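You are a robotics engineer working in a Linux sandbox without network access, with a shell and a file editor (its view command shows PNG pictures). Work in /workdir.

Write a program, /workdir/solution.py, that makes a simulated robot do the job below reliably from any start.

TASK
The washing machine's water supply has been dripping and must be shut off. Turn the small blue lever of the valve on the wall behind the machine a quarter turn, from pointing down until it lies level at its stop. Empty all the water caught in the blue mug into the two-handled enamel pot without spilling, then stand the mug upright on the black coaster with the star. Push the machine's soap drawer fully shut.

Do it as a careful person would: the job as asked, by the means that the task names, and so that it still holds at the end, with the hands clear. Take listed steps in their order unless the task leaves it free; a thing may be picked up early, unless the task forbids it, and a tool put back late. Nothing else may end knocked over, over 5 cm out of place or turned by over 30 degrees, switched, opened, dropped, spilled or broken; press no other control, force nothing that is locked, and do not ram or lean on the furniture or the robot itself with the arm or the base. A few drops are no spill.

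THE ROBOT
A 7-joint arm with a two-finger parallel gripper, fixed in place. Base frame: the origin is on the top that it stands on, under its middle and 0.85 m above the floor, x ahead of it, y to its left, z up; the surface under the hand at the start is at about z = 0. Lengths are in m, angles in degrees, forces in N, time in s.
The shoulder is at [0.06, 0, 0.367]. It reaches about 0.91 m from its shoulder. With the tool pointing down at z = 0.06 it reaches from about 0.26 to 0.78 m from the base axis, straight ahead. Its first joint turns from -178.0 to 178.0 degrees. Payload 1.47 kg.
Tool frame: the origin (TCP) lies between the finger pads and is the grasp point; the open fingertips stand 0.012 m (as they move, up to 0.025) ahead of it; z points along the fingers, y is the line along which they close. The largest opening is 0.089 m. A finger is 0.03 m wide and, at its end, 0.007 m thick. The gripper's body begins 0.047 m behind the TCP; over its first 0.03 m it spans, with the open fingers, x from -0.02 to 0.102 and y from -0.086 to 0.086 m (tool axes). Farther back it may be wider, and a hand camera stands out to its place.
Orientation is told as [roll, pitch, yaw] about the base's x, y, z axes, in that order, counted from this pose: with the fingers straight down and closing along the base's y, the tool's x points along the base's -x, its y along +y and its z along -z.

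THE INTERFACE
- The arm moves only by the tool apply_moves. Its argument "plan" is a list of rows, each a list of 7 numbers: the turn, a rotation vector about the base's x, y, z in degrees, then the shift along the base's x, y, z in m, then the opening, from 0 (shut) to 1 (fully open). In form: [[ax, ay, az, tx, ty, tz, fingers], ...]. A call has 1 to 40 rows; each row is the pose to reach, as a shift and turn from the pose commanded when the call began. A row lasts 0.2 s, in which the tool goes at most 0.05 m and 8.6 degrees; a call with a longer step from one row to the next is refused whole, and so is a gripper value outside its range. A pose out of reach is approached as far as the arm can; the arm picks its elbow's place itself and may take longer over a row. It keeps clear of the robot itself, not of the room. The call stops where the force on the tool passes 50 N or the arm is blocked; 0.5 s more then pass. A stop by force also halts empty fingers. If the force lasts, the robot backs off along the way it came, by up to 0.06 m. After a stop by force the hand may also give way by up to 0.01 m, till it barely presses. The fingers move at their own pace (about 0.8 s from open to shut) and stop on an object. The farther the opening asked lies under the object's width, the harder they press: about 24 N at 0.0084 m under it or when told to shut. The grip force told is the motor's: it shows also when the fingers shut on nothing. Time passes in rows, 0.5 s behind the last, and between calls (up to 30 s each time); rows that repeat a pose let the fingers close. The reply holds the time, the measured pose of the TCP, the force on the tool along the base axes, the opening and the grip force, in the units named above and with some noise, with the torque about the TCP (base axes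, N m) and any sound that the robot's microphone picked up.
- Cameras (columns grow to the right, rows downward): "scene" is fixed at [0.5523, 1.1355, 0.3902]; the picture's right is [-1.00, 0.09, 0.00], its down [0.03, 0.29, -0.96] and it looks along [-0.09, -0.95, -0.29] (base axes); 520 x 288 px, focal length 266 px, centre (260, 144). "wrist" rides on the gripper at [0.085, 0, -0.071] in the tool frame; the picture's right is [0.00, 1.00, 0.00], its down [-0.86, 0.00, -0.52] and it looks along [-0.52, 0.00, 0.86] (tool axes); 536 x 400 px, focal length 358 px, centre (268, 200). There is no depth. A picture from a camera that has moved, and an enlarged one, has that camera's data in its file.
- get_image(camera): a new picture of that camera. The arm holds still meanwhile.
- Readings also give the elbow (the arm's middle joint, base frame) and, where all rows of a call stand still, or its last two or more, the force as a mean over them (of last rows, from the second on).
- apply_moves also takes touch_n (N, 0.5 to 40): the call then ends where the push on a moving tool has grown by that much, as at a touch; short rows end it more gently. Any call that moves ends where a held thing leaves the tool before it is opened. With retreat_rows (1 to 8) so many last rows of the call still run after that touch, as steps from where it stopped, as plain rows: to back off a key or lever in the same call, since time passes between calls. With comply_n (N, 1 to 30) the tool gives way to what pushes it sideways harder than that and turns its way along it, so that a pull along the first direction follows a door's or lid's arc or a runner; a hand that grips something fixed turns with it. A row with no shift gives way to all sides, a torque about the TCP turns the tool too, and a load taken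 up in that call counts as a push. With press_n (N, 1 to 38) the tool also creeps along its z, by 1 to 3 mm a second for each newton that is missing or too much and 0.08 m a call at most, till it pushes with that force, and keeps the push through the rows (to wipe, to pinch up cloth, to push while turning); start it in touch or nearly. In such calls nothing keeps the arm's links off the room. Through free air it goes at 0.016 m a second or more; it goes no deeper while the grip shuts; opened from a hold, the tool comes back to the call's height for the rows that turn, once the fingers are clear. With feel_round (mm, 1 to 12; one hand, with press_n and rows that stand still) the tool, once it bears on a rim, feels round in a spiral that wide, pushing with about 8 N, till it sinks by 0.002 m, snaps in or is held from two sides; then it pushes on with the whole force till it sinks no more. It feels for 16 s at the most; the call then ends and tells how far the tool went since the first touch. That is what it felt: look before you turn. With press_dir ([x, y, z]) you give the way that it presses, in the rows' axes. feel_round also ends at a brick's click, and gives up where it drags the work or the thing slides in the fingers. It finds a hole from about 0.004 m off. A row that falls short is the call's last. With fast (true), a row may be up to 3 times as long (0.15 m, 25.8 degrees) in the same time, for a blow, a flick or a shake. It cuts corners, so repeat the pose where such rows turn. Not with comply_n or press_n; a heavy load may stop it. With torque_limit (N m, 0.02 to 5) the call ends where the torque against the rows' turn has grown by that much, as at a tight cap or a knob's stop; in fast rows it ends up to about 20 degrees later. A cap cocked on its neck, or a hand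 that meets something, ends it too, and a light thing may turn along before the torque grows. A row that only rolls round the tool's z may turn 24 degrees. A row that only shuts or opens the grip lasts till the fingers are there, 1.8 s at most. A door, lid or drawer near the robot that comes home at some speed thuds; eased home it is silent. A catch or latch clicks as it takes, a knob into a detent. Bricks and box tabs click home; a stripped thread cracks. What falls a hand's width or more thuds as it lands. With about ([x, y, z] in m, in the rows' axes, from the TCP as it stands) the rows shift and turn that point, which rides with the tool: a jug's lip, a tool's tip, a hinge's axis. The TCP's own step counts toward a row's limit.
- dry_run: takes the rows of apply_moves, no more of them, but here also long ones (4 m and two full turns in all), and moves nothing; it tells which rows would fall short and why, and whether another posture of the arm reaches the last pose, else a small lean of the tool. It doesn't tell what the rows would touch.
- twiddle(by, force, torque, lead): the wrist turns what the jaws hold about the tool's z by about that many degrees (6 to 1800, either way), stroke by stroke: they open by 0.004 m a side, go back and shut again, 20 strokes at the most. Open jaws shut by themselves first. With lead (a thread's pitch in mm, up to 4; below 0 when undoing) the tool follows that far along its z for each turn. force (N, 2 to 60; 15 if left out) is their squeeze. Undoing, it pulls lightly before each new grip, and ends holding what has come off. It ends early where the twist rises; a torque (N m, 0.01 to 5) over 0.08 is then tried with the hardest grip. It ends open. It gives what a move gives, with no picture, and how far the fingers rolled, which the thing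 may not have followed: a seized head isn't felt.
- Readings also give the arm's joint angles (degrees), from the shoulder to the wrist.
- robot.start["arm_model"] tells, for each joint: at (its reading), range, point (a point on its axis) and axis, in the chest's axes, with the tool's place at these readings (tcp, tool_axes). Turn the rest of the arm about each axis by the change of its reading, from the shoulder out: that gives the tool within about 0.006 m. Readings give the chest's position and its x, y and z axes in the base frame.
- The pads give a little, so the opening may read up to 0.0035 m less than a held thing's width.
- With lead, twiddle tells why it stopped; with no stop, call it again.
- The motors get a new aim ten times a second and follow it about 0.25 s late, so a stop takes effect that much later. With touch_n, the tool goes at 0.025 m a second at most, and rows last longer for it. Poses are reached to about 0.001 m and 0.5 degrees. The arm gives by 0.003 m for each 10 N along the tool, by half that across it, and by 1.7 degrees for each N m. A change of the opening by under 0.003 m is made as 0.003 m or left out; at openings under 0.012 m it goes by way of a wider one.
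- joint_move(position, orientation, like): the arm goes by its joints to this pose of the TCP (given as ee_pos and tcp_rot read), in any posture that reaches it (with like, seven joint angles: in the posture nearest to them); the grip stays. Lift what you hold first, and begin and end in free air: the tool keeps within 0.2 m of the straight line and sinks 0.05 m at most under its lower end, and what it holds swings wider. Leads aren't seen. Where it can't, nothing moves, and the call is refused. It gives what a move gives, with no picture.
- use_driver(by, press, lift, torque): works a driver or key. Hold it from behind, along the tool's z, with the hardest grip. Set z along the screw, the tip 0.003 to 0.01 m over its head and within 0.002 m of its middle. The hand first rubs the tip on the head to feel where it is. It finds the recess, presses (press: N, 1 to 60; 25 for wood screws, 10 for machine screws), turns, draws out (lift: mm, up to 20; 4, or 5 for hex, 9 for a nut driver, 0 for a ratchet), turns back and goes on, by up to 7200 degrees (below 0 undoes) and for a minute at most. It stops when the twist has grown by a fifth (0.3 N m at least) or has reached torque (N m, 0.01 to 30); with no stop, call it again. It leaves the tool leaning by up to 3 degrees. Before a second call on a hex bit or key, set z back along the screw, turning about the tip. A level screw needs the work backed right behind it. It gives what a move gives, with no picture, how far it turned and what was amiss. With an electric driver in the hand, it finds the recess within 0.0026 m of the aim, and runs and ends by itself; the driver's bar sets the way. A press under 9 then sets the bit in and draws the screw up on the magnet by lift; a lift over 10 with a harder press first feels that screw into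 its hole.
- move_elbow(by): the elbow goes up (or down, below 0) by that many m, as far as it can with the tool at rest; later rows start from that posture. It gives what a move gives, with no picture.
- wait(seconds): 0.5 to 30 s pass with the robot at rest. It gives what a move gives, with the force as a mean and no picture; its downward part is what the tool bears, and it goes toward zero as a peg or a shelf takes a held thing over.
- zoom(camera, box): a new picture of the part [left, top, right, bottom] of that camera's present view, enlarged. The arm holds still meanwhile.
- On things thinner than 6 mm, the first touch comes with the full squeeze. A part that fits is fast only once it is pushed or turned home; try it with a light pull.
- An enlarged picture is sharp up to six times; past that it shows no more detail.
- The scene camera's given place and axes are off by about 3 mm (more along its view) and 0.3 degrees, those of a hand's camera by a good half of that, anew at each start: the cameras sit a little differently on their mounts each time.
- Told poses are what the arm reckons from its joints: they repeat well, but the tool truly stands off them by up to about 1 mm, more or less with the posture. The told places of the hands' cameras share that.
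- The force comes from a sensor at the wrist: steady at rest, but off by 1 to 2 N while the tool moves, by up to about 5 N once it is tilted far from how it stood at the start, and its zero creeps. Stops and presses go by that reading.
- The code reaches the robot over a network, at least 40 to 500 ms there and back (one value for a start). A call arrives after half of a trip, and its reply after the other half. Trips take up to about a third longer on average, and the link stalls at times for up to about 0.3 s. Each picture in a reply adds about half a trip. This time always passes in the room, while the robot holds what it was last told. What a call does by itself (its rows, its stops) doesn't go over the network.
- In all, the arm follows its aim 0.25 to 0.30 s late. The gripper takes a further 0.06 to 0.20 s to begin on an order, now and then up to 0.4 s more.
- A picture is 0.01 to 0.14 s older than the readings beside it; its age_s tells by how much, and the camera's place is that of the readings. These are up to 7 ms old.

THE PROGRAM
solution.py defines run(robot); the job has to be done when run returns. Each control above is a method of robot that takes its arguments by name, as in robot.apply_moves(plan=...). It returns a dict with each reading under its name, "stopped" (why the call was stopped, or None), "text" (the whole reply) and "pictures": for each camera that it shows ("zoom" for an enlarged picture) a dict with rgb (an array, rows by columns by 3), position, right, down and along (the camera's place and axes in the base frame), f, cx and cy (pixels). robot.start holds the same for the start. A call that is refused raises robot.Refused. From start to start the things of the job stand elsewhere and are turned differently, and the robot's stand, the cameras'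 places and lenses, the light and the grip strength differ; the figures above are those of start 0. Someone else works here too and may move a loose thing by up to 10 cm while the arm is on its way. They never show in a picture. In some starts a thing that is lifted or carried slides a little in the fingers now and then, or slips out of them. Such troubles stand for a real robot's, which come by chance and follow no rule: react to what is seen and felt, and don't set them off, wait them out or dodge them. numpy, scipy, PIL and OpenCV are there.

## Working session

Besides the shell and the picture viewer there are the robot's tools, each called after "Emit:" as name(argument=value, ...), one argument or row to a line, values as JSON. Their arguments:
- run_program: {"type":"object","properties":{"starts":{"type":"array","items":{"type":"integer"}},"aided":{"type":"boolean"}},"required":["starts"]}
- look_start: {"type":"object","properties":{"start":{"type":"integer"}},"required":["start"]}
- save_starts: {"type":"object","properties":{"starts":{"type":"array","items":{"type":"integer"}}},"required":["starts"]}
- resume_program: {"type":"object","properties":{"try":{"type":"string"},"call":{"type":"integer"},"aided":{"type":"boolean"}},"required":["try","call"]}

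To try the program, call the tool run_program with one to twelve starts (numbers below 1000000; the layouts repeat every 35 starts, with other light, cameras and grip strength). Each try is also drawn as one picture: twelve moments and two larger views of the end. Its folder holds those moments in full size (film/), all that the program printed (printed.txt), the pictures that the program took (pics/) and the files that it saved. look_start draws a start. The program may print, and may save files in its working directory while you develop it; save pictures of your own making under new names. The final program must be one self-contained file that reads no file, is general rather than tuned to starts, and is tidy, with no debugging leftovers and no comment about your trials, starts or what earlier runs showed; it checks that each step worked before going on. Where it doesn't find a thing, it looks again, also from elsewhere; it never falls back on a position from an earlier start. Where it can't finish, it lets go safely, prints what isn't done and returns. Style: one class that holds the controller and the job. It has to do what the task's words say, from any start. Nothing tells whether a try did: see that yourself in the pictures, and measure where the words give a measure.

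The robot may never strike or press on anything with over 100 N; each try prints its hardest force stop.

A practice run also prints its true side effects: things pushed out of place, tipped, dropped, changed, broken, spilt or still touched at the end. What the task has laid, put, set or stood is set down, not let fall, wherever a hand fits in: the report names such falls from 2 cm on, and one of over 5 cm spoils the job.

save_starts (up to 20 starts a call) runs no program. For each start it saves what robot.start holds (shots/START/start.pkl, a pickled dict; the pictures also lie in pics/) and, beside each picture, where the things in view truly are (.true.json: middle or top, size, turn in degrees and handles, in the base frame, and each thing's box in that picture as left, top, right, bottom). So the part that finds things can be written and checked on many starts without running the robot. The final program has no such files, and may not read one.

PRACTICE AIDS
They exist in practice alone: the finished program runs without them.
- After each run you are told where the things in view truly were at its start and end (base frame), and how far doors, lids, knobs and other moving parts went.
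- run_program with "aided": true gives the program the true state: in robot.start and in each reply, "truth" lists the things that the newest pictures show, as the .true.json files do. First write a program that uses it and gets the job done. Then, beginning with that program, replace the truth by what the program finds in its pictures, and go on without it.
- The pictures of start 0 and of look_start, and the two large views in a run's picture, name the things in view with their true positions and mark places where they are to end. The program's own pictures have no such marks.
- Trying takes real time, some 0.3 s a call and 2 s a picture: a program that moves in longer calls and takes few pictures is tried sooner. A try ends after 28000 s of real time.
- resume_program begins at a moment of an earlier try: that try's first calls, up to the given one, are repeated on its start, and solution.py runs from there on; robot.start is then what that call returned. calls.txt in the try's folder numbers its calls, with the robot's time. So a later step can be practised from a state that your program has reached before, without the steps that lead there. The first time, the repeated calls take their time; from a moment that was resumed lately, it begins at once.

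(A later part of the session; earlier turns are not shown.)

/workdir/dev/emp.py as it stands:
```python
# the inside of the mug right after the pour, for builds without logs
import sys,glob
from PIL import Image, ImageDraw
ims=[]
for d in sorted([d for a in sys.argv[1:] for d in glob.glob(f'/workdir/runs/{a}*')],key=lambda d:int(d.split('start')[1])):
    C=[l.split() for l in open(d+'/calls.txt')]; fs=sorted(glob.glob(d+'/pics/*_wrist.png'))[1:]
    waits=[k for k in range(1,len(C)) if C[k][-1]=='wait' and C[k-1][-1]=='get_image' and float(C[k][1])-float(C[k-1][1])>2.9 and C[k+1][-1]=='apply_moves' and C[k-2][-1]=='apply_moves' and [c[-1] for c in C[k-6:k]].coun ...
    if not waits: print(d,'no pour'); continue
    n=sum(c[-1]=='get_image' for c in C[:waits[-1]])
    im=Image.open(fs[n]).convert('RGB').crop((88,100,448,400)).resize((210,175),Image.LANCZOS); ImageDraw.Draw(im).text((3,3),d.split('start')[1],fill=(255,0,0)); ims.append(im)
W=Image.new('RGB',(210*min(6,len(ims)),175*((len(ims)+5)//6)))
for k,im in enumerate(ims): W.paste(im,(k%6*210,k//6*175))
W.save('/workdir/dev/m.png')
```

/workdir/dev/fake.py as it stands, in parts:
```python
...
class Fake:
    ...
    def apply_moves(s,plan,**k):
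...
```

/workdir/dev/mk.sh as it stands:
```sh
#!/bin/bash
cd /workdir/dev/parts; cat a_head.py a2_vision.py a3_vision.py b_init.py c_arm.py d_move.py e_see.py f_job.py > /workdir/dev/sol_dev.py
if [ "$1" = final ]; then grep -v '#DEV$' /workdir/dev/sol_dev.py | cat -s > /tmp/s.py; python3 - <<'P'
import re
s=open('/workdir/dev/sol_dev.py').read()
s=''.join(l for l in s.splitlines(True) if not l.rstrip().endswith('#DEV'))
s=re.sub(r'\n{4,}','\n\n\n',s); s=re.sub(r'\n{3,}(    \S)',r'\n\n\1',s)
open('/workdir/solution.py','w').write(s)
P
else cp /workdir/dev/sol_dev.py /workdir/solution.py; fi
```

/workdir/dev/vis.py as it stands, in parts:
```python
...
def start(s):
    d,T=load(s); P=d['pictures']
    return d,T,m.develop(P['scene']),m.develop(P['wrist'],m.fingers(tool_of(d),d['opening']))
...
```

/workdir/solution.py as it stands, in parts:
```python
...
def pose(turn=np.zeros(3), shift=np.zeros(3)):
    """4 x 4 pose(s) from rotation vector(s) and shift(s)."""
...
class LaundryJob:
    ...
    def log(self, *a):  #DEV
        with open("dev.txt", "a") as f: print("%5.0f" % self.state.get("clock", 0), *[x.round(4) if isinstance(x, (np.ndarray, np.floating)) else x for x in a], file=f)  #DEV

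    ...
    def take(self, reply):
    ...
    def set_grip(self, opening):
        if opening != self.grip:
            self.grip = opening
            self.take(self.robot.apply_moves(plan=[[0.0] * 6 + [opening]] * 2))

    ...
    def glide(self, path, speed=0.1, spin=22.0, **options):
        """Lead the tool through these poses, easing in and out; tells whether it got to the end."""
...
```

Emit:
run_program(
  starts=[154,142,139,100],
  aided=true,
)

```text
start 154: the program ran to its end; ended at 240 s after 131 calls; force stops 0; side effects: none; picture: runs/041_start154/film.png
truly, at the start (base frame, m): washer stop valve lever middle [0.63, -0.442, 0.226], turned to 0.0 degrees (shut 0.0, open 90.0); mug middle [0.329, -0.175, 0.048], turned 28.0 degrees; enamel dye pot middle [0.693, -0.072, 0.05], turned 112.0 degrees; powdered coaster middle [0.484, -0.315, 0.004], turned 171.0 degrees; washing machine soap drawer middle [0.686, 0.103, -0.08], slid to 0.1 (shut 0.0, open 0.2); laundry detergent middle [0.41, -0.38, 0.692], turned 180.0 degrees
truly, at the end (base frame, m): washer stop valve lever middle [0.654, -0.442, 0.25], turned to 90.0 degrees (shut 0.0, open 90.0); mug middle [0.501, -0.306, 0.056], turned 25.0 degrees; enamel dye pot middle [0.693, -0.072, 0.05], turned 112.0 degrees; powdered coaster middle [0.484, -0.315, 0.004], turned 171.0 degrees; washing machine soap drawer middle [0.686, 0.003, -0.08], slid to 0.0 (shut 0.0, open 0.2); powdered coaster middle [0.336, -0.3, 0.004], turned -90.0 degrees; washing machine cord middle [0.344, -0.484, 0.062]; laundry detergent middle [0.65, -0.38, 0.692], turned 180.0 degrees; laundry detergent middle [0.41, -0.38, 0.692], turned 180.0 degrees
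truly, parts that move: washer stop valve lever turns from 0 (shut) to 90 (open) degrees: 0 at the start, 0 to 90 on the way, 90 at the end; washing machine soap drawer slides from 0 (shut) to 200 (open) mm: 100 at the start, -0 to 100 on the way, 0 at the end; washing machine program dial turns from 0 (shut) to 315 (open) degrees: -0 at the start, -0 to -0 on the way, -0 at the end; tumble dryer water tank slides from 0 (shut) to 200 (open) mm: 0 at the start, 0 to 0 on the way, 0 at the end; washing machine door turns from 0 (shut) to 130 (open) degrees: 0 at the start, 0 to 0 on the way, 0 at the end
All steps are done.

start 142: the program ran to its end; ended at 472 s after 253 calls; force stops 0; side effects: tea mug tipped; spilled 47 ml or g; tea mug was dropped, not set down; something was spilt; picture: runs/041_start142/film.png
truly, at the start (base frame, m): washer stop valve lever middle [0.722, 0.098, 0.226], turned to 0.0 degrees (shut 0.0, open 90.0); mug middle [0.311, 0.349, 0.048], turned -55.0 degrees; enamel dye pot middle [0.681, 0.194, 0.05], turned -47.0 degrees; powdered coaster middle [0.348, 0.139, 0.004], turned 129.0 degrees; washing machine soap drawer middle [0.377, 0.522, -0.08], slid to 0.1 (shut 0.0, open 0.2); laundry detergent middle [0.693, 0.156, 0.692], turned -135.0 degrees; laundry detergent middle [0.523, -0.014, 0.692], turned -135.0 degrees
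truly, at the end (base frame, m): washer stop valve lever middle [0.739, 0.115, 0.25], turned to 90.0 degrees (shut 0.0, open 90.0); mug middle [0.393, 0.431, 0.031], turned -19.0 degrees; enamel dye pot middle [0.681, 0.194, 0.05], turned -47.0 degrees; powdered coaster middle [0.348, 0.139, 0.004], turned 129.0 degrees; washing machine soap drawer middle [0.377, 0.522, -0.08], slid to 0.1 (shut 0.0, open 0.2); washing machine program dial middle [0.255, 0.388, -0.073], turned to -0.0 degrees (shut 0.0, open 315.0)
truly, parts that move: washer stop valve lever turns from 0 (shut) to 90 (open) degrees: 0 at the start, 0 to 90 on the way, 90 at the end; washing machine soap drawer slides from 0 (shut) to 200 (open) mm: 100 at the start, 100 to 100 on the way, 100 at the end; washing machine program dial turns from 0 (shut) to 315 (open) degrees: -0 at the start, -0 to -0 on the way, -0 at the end; washing machine power button slides from 0 (shut) to 2 (open) mm: -0 at the start, -0 to -0 on the way, -0 at the end; washing machine start button slides from 0 (shut) to 2 (open) mm: -0 at the start, -0 to -0 on the way, -0 at the end
! the mug has slipped out of the fingers
! the mug is not to be seen standing on the machine
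! the mug is not to be seen standing on the machine
! the mug is not to be seen standing on the machine
! the mug is not to be seen standing on the machine
! the mug is not to be seen standing on the machine
! the mug is not to be seen standing on the machine
! the mug is not to be seen standing on the machine
Not done: empty the mug into the pot; stand the mug on the coaster; shut the soap drawer; see that all still holds. Reason: the mug is not to be seen standing on the machine.
The mug slipped out of the fingers on the way; water may have been spilled.

start 139: the program ran to its end; ended at 271 s after 155 calls; force stops 0; side effects: none; picture: runs/041_start139/film.png
truly, at the start (base frame, m): washer stop valve lever middle [0.133, -0.758, 0.226], turned to 0.0 degrees (shut 0.0, open 90.0); mug middle [0.06, -0.359, 0.048], turned 25.0 degrees; enamel dye pot middle [0.201, -0.658, 0.05], turned -130.0 degrees; powdered coaster middle [0.021, -0.583, 0.004], turned -118.0 degrees; washing machine soap drawer middle [0.558, -0.412, -0.08], slid to 0.1 (shut 0.0, open 0.2)
truly, at the end (base frame, m): washer stop valve lever middle [0.15, -0.775, 0.25], turned to 90.0 degrees (shut 0.0, open 90.0); mug middle [0.027, -0.566, 0.056], turned 73.0 degrees; enamel dye pot middle [0.201, -0.658, 0.05], turned -130.0 degrees; powdered coaster middle [0.021, -0.583, 0.004], turned -118.0 degrees; washing machine soap drawer middle [0.487, -0.483, -0.08], slid to 0.0 (shut 0.0, open 0.2); washing machine plug middle [-0.113, -0.566, 0.243], turned 135.0 degrees; laundry detergent middle [0.191, -0.728, 0.692], turned 135.0 degrees; powdered coaster middle [-0.072, -0.482, 0.004], turned -135.0 degrees; laundry detergent middle [0.021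, -0.559, 0.692], turned 135.0 degrees
truly, parts that move: washer stop valve lever turns from 0 (shut) to 90 (open) degrees: 0 at the start, 0 to 90 on the way, 90 at the end; washing machine soap drawer slides from 0 (shut) to 200 (open) mm: 100 at the start, -0 to 100 on the way, 0 at the end; washing machine program dial turns from 0 (shut) to 315 (open) degrees: -0 at the start, -0 to -0 on the way, -0 at the end; tumble dryer water tank slides from 0 (shut) to 200 (open) mm: 0 at the start, 0 to 0 on the way, 0 at the end; washing machine door turns from 0 (shut) to 130 (open) degrees: 0 at the start, 0 to 0 on the way, 0 at the end
All steps are done.

start 100: the program ran to its end; ended at 287 s after 149 calls; force stops 0; side effects: none; picture: runs/041_start100/film.png
truly, at the start (base frame, m): washer stop valve lever middle [0.722, 0.098, 0.226], turned to 0.0 degrees (shut 0.0, open 90.0); mug middle [0.262, 0.201, 0.048], turned 55.0 degrees; enamel dye pot middle [0.457, 0.421, 0.05], turned -129.0 degrees; powdered coaster middle [0.577, 0.273, 0.004], turned -123.0 degrees; washing machine soap drawer middle [0.377, 0.522, -0.08], slid to 0.1 (shut 0.0, open 0.2); washing machine plug middle [0.531, -0.149, 0.243], turned -135.0 degrees; powdered coaster middle [0.46, 0.035, 0.004], turned -45.0 degrees; washing machine cord middle [0.55, -0.134, 0.062]; small spray bottle middle [0.354, -0.184, 0.662], turned -135.0 degrees; laundry detergent middle [0.523, -0.014, 0.692], turned -135.0 degrees; tumble dryer plug middle [0.283, -0.396, 0.243], turned -135.0 degrees
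truly, at the end (base frame, m): washer stop valve lever middle [0.739, 0.115, 0.25], turned to 90.0 degrees (shut 0.0, open 90.0); mug middle [0.569, 0.289, 0.056], turned 116.0 degrees; enamel dye pot middle [0.457, 0.421, 0.05], turned -129.0 degrees; powdered coaster middle [0.577, 0.273, 0.004], turned -123.0 degrees; washing machine soap drawer middle [0.447, 0.451, -0.08], slid to 0.0 (shut 0.0, open 0.2); laundry detergent middle [0.693, 0.156, 0.692], turned -135.0 degrees; powdered coaster middle [0.46, 0.035, 0.004], turned -45.0 degrees; washing machine cord middle [0.55, -0.134, 0.062]; laundry detergent middle [0.523, -0.014, 0.692], turned -135.0 degrees
truly, parts that move: washer stop valve lever turns from 0 (shut) to 90 (open) degrees: 0 at the start, 0 to 90 on the way, 90 at the end; washing machine soap drawer slides from 0 (shut) to 200 (open) mm: 100 at the start, -0 to 100 on the way, 0 at the end; washing machine program dial turns from 0 (shut) to 315 (open) degrees: -0 at the start, -0 to -0 on the way, -0 at the end; tumble dryer water tank slides from 0 (shut) to 200 (open) mm: 0 at the start, 0 to 0 on the way, 0 at the end; washing machine power button slides from 0 (shut) to 2 (open) mm: -0 at the start, -0 to -0 on the way, -0 at the end; washing machine door turns from 0 (shut) to 130 (open) degrees: 0 at the start, 0 to 0 on the way, 0 at the end
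! the mug has slipped out of the fingers
All steps are done.
The mug slipped out of the fingers on the way; water may have been spilled.
```

```bash
cd /workdir/runs; grep -n "gripped" -B6 -A22 041_start142/dev.txt | cut -c1-330; echo ------; grep -n "gripped" -B4 -A16 041_start100/dev.txt | cut -c1-330
```

```text
34-   84 places 532 0.02
35-   84 pours 11 0.02
36-   99 at margin 0.020 of 30 [ 98.  64. -35.  72.  -1.  95. 140.]
37-   99 pitch 35.0 handle 18.0
38-   99 notice 12 mug mug [0.3035 0.3642 0.    ] -56
39-  105 between [-0.0016 -0.0003  0.0036]
40:  108 gripped 0.0789 28.0
41-  108 hold 14 [-0.0009  0.0021  0.0036] [-0.4  0.1  0. ] 0.0306 0.0789
42-  112 glide 7 from [0.3025 0.3673 0.0733] to [0.3024 0.3672 0.0853] at [0.3026 0.3666 0.085 ] F [-0.1, 0.2, -3.7] 0.0789 28.1 
43-  112 hold 15 [-0.0001 -0.0002 -0.0004] [-0.   0.1  0. ] 0.0305 0.0789
44-  112 pour plan 0.022 [0.22 0.18 0.   0.57 0.3  0.   1.   0.25]
45-  117 STOP stopped in row 15: the held thing left the tool; the commanded pose is now the measured one [0.3, -0.2, -0.2] 0.0624
46-  117 glide 24 from [0.3024 0.3672 0.0853] to [0.3023 0.3664 0.2037] at [0.3026 0.3658 0.155 ] F [0.3, -0.2, -0.2] 0.0624 0.1 clock: 117.1
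47-ee_pos: [0.3026, 0.3658, 0.155]
48-tcp_rot: [-1.3, 55.3, 108.2]
49-wrist_force: [0.3, -0.2, -0.2]
50-wrist_torque: [-0.01, 0.02, -0.01]
51-opening: 0.0624
52-finger_force: 0.1
53-joint angles: [104.8, 51.9, -40.7, 94.4, -5.4, 85.5, 137.7]
54-elbow: [0.028, 0.2551, 0.5169]
55-joints allow a turn about the tool's z of: [40.0, -340.0]
56-chest position: [-0.0001, 0.0, 0.3669]
57-chest axes: [[1.0, 0.0, 0.0], [0.0, 1.0, 0.0], [0.0, 0.0, 1.0]]
58-stopped in row 15: the held thing left the tool; the commanded pose is now the measured one
59-  122 TROUBLE RuntimeError('the mug has slipped out of the fingers')
60-  133 at margin 0.040 of 163 [100.  44. -48. 117.   0.  70. 143.]
61-  133 notice 16 coaster coaster [0.3506 0.138  0.    ] None
62-  138 at margin 0.040 of 47 [ 80.  45. -51.  92. -18.  58. 107.]
------
31-   78 at margin 0.020 of 145 [107.  32. -58. 129.  19.  70. 152.]
32-   78 pitch 55.0 handle 173.0
33-   78 notice 12 mug mug [0.2524 0.1867 0.    ] 54
34-   83 between [-0.0002 -0.0001  0.006 ]
35:   85 gripped 0.0788 22.3
36-   85 hold 14 [-0.0005  0.0002  0.0057] [ 0.1 -0.5  0. ] 0.0301 0.0788
37-   88 glide 7 from [0.2535 0.1887 0.0743] to [0.2533 0.1883 0.0865] at [0.2539 0.1884 0.0872] F [0.5, -1.1, -4.1] 0.0788 21.9 
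38-   88 hold 15 [ 0.0003 -0.0001 -0.0002] [-0.1 -0.   0. ] 0.0302 0.0788
39-   88 pour plan 0.022 [0.79 0.   1.   0.64 1.   0.4  0.   0.02]
40-   92 STOP stopped in row 12: the held thing left the tool; the commanded pose is now the measured one [0.8, -1.1, -0.3] 0.0619
41-   92 glide 26 from [0.2533 0.1883 0.0865] to [0.2644 0.1877 0.2045] at [0.2646 0.1873 0.1292] F [0.8, -1.1, -0.3] 0.0619 0.0 clock: 92.4
42-ee_pos: [0.2646, 0.1873, 0.1292]
43-tcp_rot: [-0.1, 34.3, 60.7]
44-wrist_force: [0.8, -1.1, -0.3]
45-wrist_torque: [0.11, 0.11, -0.08]
46-opening: 0.0619
47-finger_force: 0.0
48-joint angles: [110.3, 27.8, -61.2, 138.0, 16.8, 64.0, 151.7]
49-elbow: [0.0478, 0.1651, 0.614]
50-joints allow a turn about the tool's z of: [30.0, -350.0]
51-chest position: [0.0, 0.0001, 0.367]
--
64-  109 at margin 0.020 of 135 [108.  31. -52. 129.  10.  69. 149.]
65-  109 pitch 52.0 handle 171.0
66-  109 notice 19 mug mug [0.2568 0.1806 0.    ] 66
67-  114 between [-0.0009 -0.0003  0.006 ]
68:  116 gripped 0.0788 21.7
69-  116 hold 21 [-0.      0.0003  0.0058] [ 0.4 -0.7 -0. ] 0.03 0.0788
70-  119 glide 7 from [0.2575 0.183  0.0741] to [0.2584 0.1833 0.0863] at [0.2588 0.1836 0.0868] F [0.2, -1.1, -4.1] 0.0788 21.8 
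71-  119 hold 22 [ 0.0003  0.     -0.0002] [-0. -0. -0.] 0.0299 0.0788
72-  119 pour plan 0.022 [0.78 0.   0.92 0.6  0.87 0.48 0.24 0.21]
73-  126 glide 24 from [0.2584 0.1833 0.0863] to [0.2591 0.1829 0.2044] at [0.2595 0.1832 0.2047] F [0.3, -1.0, -4.0] 0.0788 22.4 
74-  126 hold 23 [-0.0002  0.0002  0.0001] [ 0. -0.  0.] 0.03 0.0788
75-  132 glide 20 from [0.2591 0.1829 0.2044] to [0.4113 0.4497 0.2112] at [0.412  0.4497 0.2112] F [0.2, -1.1, -4.0] 0.0788 21.6 
76-  132 hold 24 [ 0.0003 -0.0001  0.0004] [-0.  -0.1  0. ] 0.0296 0.0788
77-  132 notice 25 None coaster [0.5808 0.2702 0.    ] None pot [0.459  0.4211 0.    ] -130
78-  132 tip 45 0.034
79-  141 glide 36 from [0.4113 0.4497 0.2112] to [0.4071 0.3915 0.2131] at [0.4078 0.3918 0.2135] F [0.5, -0.8, -3.5] 0.0788 21.3 
80-  141 hold 26 [ 0.0008 -0.0008  0.0003] [ 1.2 -0.1 -0. ] None 0.0788
81-  141 tip 80 0.0318
82-  148 glide 30 from [0.4071 0.3915 0.2131] to [0.4469 0.3784 0.187 ] at [0.4474 0.3791 0.1878] F [0.0, -1.0, -3.5] 0.0788 22.0 
83-  148 hold 27 [ 0.0011 -0.0006 -0.0007] [-1.3 -1.2 -0. ] 0.006 0.0788
84-  148 tip 115 0.022
```

View /workdir/runs/041_start142/film.png

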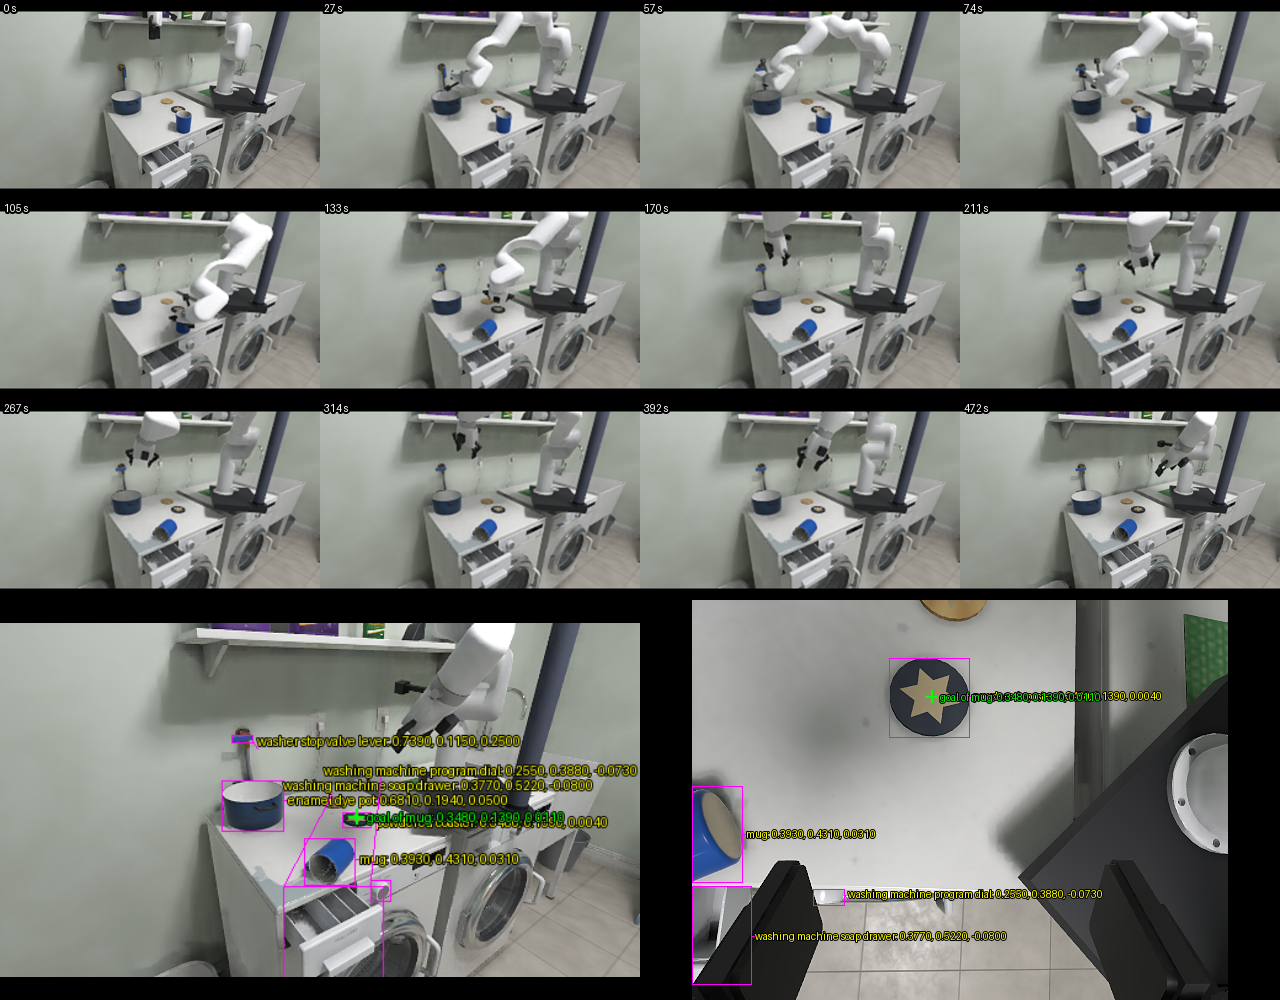

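```bash
cd /workdir/dev; cat > inject2.py <<'P'


class Faulty(LaundryJob):
    """Practice only: regrips higher without telling the job, which is to it as if the mug had slid."""
    left = 1
    def carry_across(self, way):
        if self.left and not self.emptied:
            self.left = 0
            self.log("INJECT")
            self.glide([pose(shift=-0.012 * Z) @ self.aim], speed=0.02)
            self.take(self.robot.apply_moves(plan=[[0.0] * 6 + [1.0]] * 2)); self.grip = 1.0
            self.glide([pose(shift=self.size * Z) @ self.aim], speed=0.04)
            self.set_grip(0.7)
            way = [pose(shift=self.size * Z * (k < 2)) @ w for k, w in enumerate(way)]
        super().carry_across(way)


def run(robot):
    job = Faulty(robot)
    job.size = (0.013, 0.02, 0.027)[int(abs(robot.start["ee_pos"][0]) * 1e4) % 3]
    job.log("SIZE", job.size)
    job.run()
P
./mk.sh; cat inject2.py >> ../solution.py; tail -5 ../solution.py
```

```text
def run(robot):
    job = Faulty(robot)
    job.size = (0.013, 0.02, 0.027)[int(abs(robot.start["ee_pos"][0]) * 1e4) % 3]
    job.log("SIZE", job.size)
    job.run()
```

Emit:
run_program(
  starts=[3,8,21,27],
  aided=true,
)

```text
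start 3: the program ran to its end; ended at 307 s after 175 calls; force stops 0; side effects: none; picture: runs/042_start3/film.png
truly, at the start (base frame, m): washer stop valve lever middle [0.722, 0.098, 0.226], turned to 0.0 degrees (shut 0.0, open 90.0); mug middle [0.23, 0.185, 0.048], turned -110.0 degrees; enamel dye pot middle [0.475, 0.301, 0.05], turned -73.0 degrees; powdered coaster middle [0.61, 0.064, 0.004], turned 172.0 degrees; washing machine soap drawer middle [0.376, 0.522, -0.08], slid to 0.1 (shut 0.0, open 0.2); laundry detergent middle [0.523, -0.014, 0.692], turned -135.0 degrees; small spray bottle middle [0.354, -0.184, 0.662], turned -135.0 degrees; washing machine plug middle [0.531, -0.149, 0.243], turned -135.0 degrees
truly, at the end (base frame, m): washer stop valve lever middle [0.739, 0.115, 0.25], turned to 90.0 degrees (shut 0.0, open 90.0); mug middle [0.606, 0.048, 0.056], turned -96.0 degrees; enamel dye pot middle [0.475, 0.301, 0.05], turned -73.0 degrees; powdered coaster middle [0.61, 0.064, 0.004], turned 172.0 degrees; washing machine soap drawer middle [0.447, 0.452, -0.08], slid to 0.0 (shut 0.0, open 0.2); washing machine plug middle [0.531, -0.149, 0.243], turned -135.0 degrees; washing machine cord middle [0.55, -0.134, 0.062]; powdered coaster middle [0.402, -0.062, 0.004], turned -45.0 degrees; laundry detergent middle [0.523, -0.014, 0.692], turned -135.0 degrees
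truly, parts that move: washer stop valve lever turns from 0 (shut) to 90 (open) degrees: 0 at the start, 0 to 90 on the way, 90 at the end; washing machine soap drawer slides from 0 (shut) to 200 (open) mm: 100 at the start, -0 to 100 on the way, 0 at the end; washing machine program dial turns from 0 (shut) to 315 (open) degrees: -0 at the start, -0 to -0 on the way, -0 at the end; tumble dryer water tank slides from 0 (shut) to 200 (open) mm: 0 at the start, 0 to 0 on the way, 0 at the end; washing machine power button slides from 0 (shut) to 2 (open) mm: -0 at the start, -0 to -0 on the way, -0 at the end; washing machine door turns from 0 (shut) to 130 (open) degrees: 0 at the start, 0 to 0 on the way, 0 at the end
! the mug has slid in the fingers
All steps are done.

start 8: the program ran to its end; ended at 409 s after 204 calls; force stops 0; side effects: none; picture: runs/042_start8/film.png
truly, at the start (base frame, m): washer stop valve lever middle [0.687, 0.134, 0.226], turned to 0.0 degrees (shut 0.0, open 90.0); mug middle [0.355, 0.215, 0.048], turned -13.0 degrees; enamel dye pot middle [0.513, 0.391, 0.05], turned 37.0 degrees; powdered coaster middle [0.491, 0.101, 0.004], turned 144.0 degrees; washing machine soap drawer middle [0.341, 0.558, -0.08], slid to 0.1 (shut 0.0, open 0.2)
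truly, at the end (base frame, m): washer stop valve lever middle [0.704, 0.151, 0.25], turned to 90.0 degrees (shut 0.0, open 90.0); mug middle [0.508, 0.093, 0.056], turned -39.0 degrees; enamel dye pot middle [0.513, 0.391, 0.05], turned 37.0 degrees; powdered coaster middle [0.491, 0.101, 0.004], turned 144.0 degrees; washing machine soap drawer middle [0.412, 0.487, -0.08], slid to 0.0 (shut 0.0, open 0.2); washing machine plug middle [0.495, -0.113, 0.243], turned -135.0 degrees; powdered coaster middle [0.371, 0.017, 0.004], turned -45.0 degrees; laundry detergent middle [0.658, 0.191, 0.692], turned -135.0 degrees
truly, parts that move: washer stop valve lever turns from 0 (shut) to 90 (open) degrees: 0 at the start, 0 to 90 on the way, 90 at the end; washing machine soap drawer slides from 0 (shut) to 200 (open) mm: 100 at the start, -0 to 100 on the way, 0 at the end; washing machine program dial turns from 0 (shut) to 315 (open) degrees: -0 at the start, -0 to -0 on the way, -0 at the end; washing machine door turns from 0 (shut) to 130 (open) degrees: 0 at the start, 0 to 0 on the way, 0 at the end
! the mug has slid in the fingers
All steps are done.

start 21: the program ran to its end; ended at 330 s after 170 calls; force stops 0; side effects: none; picture: runs/042_start21/film.png
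truly, at the start (base frame, m): washer stop valve lever middle [0.793, 0.169, 0.226], turned to 0.0 degrees (shut 0.0, open 90.0); mug middle [0.297, 0.24, 0.048], turned -151.0 degrees; enamel dye pot middle [0.684, 0.351, 0.05], turned 83.0 degrees; powdered coaster middle [0.594, 0.078, 0.004], turned -151.0 degrees; washing machine soap drawer middle [0.447, 0.593, -0.08], slid to 0.1 (shut 0.0, open 0.2); laundry detergent middle [0.594, 0.057, 0.692], turned -135.0 degrees; laundry detergent middle [0.764, 0.226, 0.692], turned -135.0 degrees; washing machine plug middle [0.601, -0.078, 0.243], turned -135.0 degrees; small spray bottle middle [0.424, -0.113, 0.662], turned -135.0 degrees
truly, at the end (base frame, m): washer stop valve lever middle [0.81, 0.186, 0.25], turned to 90.0 degrees (shut 0.0, open 90.0); mug middle [0.596, 0.058, 0.055], turned -85.0 degrees; enamel dye pot middle [0.684, 0.351, 0.05], turned 83.0 degrees; powdered coaster middle [0.594, 0.078, 0.004], turned -151.0 degrees; washing machine soap drawer middle [0.518, 0.522, -0.08], slid to 0.0 (shut 0.0, open 0.2); laundry detergent middle [0.764, 0.226, 0.692], turned -135.0 degrees; powdered coaster middle [0.385, 0.096, 0.004], turned -45.0 degrees
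truly, parts that move: washer stop valve lever turns from 0 (shut) to 90 (open) degrees: 0 at the start, 0 to 90 on the way, 90 at the end; washing machine soap drawer slides from 0 (shut) to 200 (open) mm: 100 at the start, -0 to 100 on the way, 0 at the end; washing machine program dial turns from 0 (shut) to 315 (open) degrees: -0 at the start, -0 to -0 on the way, -0 at the end; tumble dryer water tank slides from 0 (shut) to 200 (open) mm: 0 at the start, 0 to 0 on the way, 0 at the end; washing machine door turns from 0 (shut) to 130 (open) degrees: 0 at the start, 0 to 0 on the way, 0 at the end
! the mug has slid in the fingers
All steps are done.

start 27: the program ran to its end; ended at 336 s after 186 calls; force stops 0; side effects: none; picture: runs/042_start27/film.png
truly, at the start (base frame, m): washer stop valve lever middle [0.169, -0.793, 0.226], turned to 0.0 degrees (shut 0.0, open 90.0); mug middle [0.246, -0.207, 0.048], turned 23.0 degrees; enamel dye pot middle [0.309, -0.692, 0.05], turned -54.0 degrees; powdered coaster middle [0.115, -0.365, 0.004], turned -25.0 degrees; washing machine soap drawer middle [0.593, -0.447, -0.08], slid to 0.1 (shut 0.0, open 0.2); laundry detergent middle [0.057, -0.594, 0.692], turned 135.0 degrees; washing machine plug middle [-0.078, -0.601, 0.243], turned 135.0 degrees; laundry detergent middle [0.226, -0.764, 0.692], turned 135.0 degrees
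truly, at the end (base frame, m): washer stop valve lever middle [0.186, -0.81, 0.25], turned to 90.0 degrees (shut 0.0, open 90.0); mug middle [0.133, -0.365, 0.056], turned -5.0 degrees; enamel dye pot middle [0.309, -0.692, 0.05], turned -54.0 degrees; powdered coaster middle [0.115, -0.365, 0.004], turned -25.0 degrees; washing machine soap drawer middle [0.522, -0.518, -0.08], slid to 0.0 (shut 0.0, open 0.2); washing machine cord middle [-0.063, -0.62, 0.062]; laundry detergent middle [0.226, -0.764, 0.692], turned 135.0 degrees; powdered coaster middle [-0.025, -0.506, 0.004], turned -135.0 degrees; laundry detergent middle [0.057, -0.594, 0.692], turned 135.0 degrees
truly, parts that move: washer stop valve lever turns from 0 (shut) to 90 (open) degrees: 0 at the start, 0 to 90 on the way, 90 at the end; washing machine soap drawer slides from 0 (shut) to 200 (open) mm: 100 at the start, 0 to 100 on the way, 0 at the end; washing machine program dial turns from 0 (shut) to 315 (open) degrees: -0 at the start, -0 to -0 on the way, -0 at the end; tumble dryer water tank slides from 0 (shut) to 200 (open) mm: 0 at the start, 0 to 0 on the way, 0 at the end; tumble dryer program dial turns from 0 (shut) to 315 (open) degrees: -0 at the start, -0 to -0 on the way, -0 at the end; washing machine power button slides from 0 (shut) to 2 (open) mm: -0 at the start, -0 to -0 on the way, -0 at the end; washing machine door turns from 0 (shut) to 130 (open) degrees: 0 at the start, 0 to 0 on the way, 0 at the end
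! the mug has slid in the fingers
All steps are done.
```

```bash
cd /workdir/runs; for s in 3 21; do grep SIZE 042_start$s/dev.txt; grep -n "INJECT" -A26 042_start$s/dev.txt | grep -v "glide" | cut -c1-200; done; grep SIZE 042*/dev.txt; grep -n "down" 042_start21/dev.txt | tail -12; grep -n "under" 042*/dev.txt
```

```text
    0 SIZE 0.02
39:   86 INJECT
43-   99 hold 16 [-0.0005  0.     -0.0199] [-0.1  0.1  0. ] 0.0308 0.0788
45-  104 hold 17 [-0.0003 -0.0002  0.0002] [ 0. -0.  0.] 0.0309 0.0788
47-  106 hold 18 [-0.0001 -0.0002  0.    ] [-0.1  0.   0. ] 0.0308 0.0788
50-  113 down 0.0040 -0.1
52-  116 down 0.0025 0.3
54-  118 down 0.0010 0.0
56-  121 down -0.0005 4.1
57-  126 TROUBLE RuntimeError('the mug has slid in the fingers')
58-  132 at margin 0.040 of 94 [ 64.  34. -42. 120. -26.  35. 124.]
59-  132 notice 19 coaster coaster [0.6082 0.0634 0.    ] None
60-  136 at margin 0.040 of 209 [ 77.   9. -31. 113. -20.  61. 108.]
61-  136 notice 20 pot pot [0.4735 0.3011 0.    ] -72 mug [0.2348 0.2043 0.    ] -112
62-  138 hop off None [ 86.  -2. -16. 131. -20.  79. 110.] [ 78.  -2.  -8. 130. -20.  79. 109.]
63-  138 at margin 0.040 of 164 [ 86.  -2. -16. 131. -20.  79. 110.]
64-  138 notice 21 mug mug [0.2329 0.2027 0.    ] -112
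65-  138 grasps 192 0.0366
    0 SIZE 0.027
42:   86 INJECT
46-  101 hold 16 [ 0.0005 -0.0003 -0.0258] [0.  1.5 0. ] None 0.0781
48-  105 hold 17 [-0.0002  0.0002  0.0004] [-0.1 -1.3 -0. ] 0.0313 0.0781
50-  108 hold 18 [ 0.0002 -0.0001 -0.0003] [ 0.1 -0.2 -0. ] 0.0309 0.0781
53-  116 down 0.0040 -0.1
55-  119 down 0.0025 -0.3
57-  122 down 0.0010 0.6
59-  125 down -0.0005 6.1
60-  130 TROUBLE RuntimeError('the mug has slid in the fingers')
61-  136 at margin 0.040 of 104 [ 61.  76. -60.  63.  20.  89. 138.]
62-  136 notice 19 coaster coaster [0.594  0.0781 0.    ] None
63-  140 at margin 0.040 of 85 [ 74.  55. -57.  64.  14.  74. 110.]
64-  140 notice 20 pot pot [0.6839 0.3513 0.    ] -98
65-  144 at margin 0.040 of 146 [ 84.  48. -53.  86.  23. 105. 150.]
66-  144 notice 21 mug mug [0.3092 0.2469 0.    ] -152
67-  144 grasps 245 0.0383
68-  144 places 437 0.0374
042_start21/dev.txt:    0 SIZE 0.027
042_start27/dev.txt:    0 SIZE 0.027
042_start3/dev.txt:    0 SIZE 0.02
042_start8/dev.txt:    0 SIZE 0.02
53:  116 down 0.0040 -0.1
55:  119 down 0.0025 -0.3
57:  122 down 0.0010 0.6
59:  125 down -0.0005 6.1
114:  242 down 0.0040 0.1
116:  246 down 0.0025 0.1
118:  249 down 0.0010 0.1
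121:  252 down -0.0005 5.6
042_start21/dev.txt:125:  262 under 41 [0.5938 0.077  0.    ] [0.5939 0.0759 0.008 ]
042_start21/dev.txt:148:  327 under 45 [0.5943 0.0768 0.    ] [0.5934 0.0763 0.008 ]
042_start27/dev.txt:132:  276 under 45 [ 0.1115 -0.3617  0.    ] [ 0.1133 -0.3608  0.008 ]
042_start27/dev.txt:153:  332 under 49 [ 0.1119 -0.3627  0.    ] [ 0.1125 -0.3619  0.008 ]
042_start3/dev.txt:121:  245 under 39 [0.6077 0.0627 0.    ] [0.6066 0.0649 0.008 ]
042_start3/dev.txt:145:  305 under 43 [0.6074 0.0628 0.    ] [0.6058 0.065  0.008 ]
042_start8/dev.txt:143:  311 under 46 [0.4944 0.1026 0.    ] [0.4968 0.1053 0.008 ]
042_start8/dev.txt:166:  400 under 50 [0.4957 0.1002 0.    ] [0.4968 0.1048 0.008 ]
```

```bash
cd /workdir/dev; ./mk.sh final; python3 lint.py; cp ../solution.py final_v3.py; grep -nE "DEV|truth|open\(|pickle|VERBOSE|self\.log" ../solution.py; awk 'length>120' ../solution.py | wc -l; wc -l ../solution.py; python3 -m pyflakes ../solution.py 2>&1 | head; python3 emp.py 031
```

```text
unused fn __init__
1383 lines
['                print(f"Not done: {\'; \'.join(list(steps)[done:])}. Reason: {trouble}.")', '            print("All steps are done.")', '            print("The mug slipped out of the fingers on the way; water may have been spilled.")']
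0
1382 ../solution.py
python3.13: No module named pyflakes
/workdir/runs/031_start154 no pour
```

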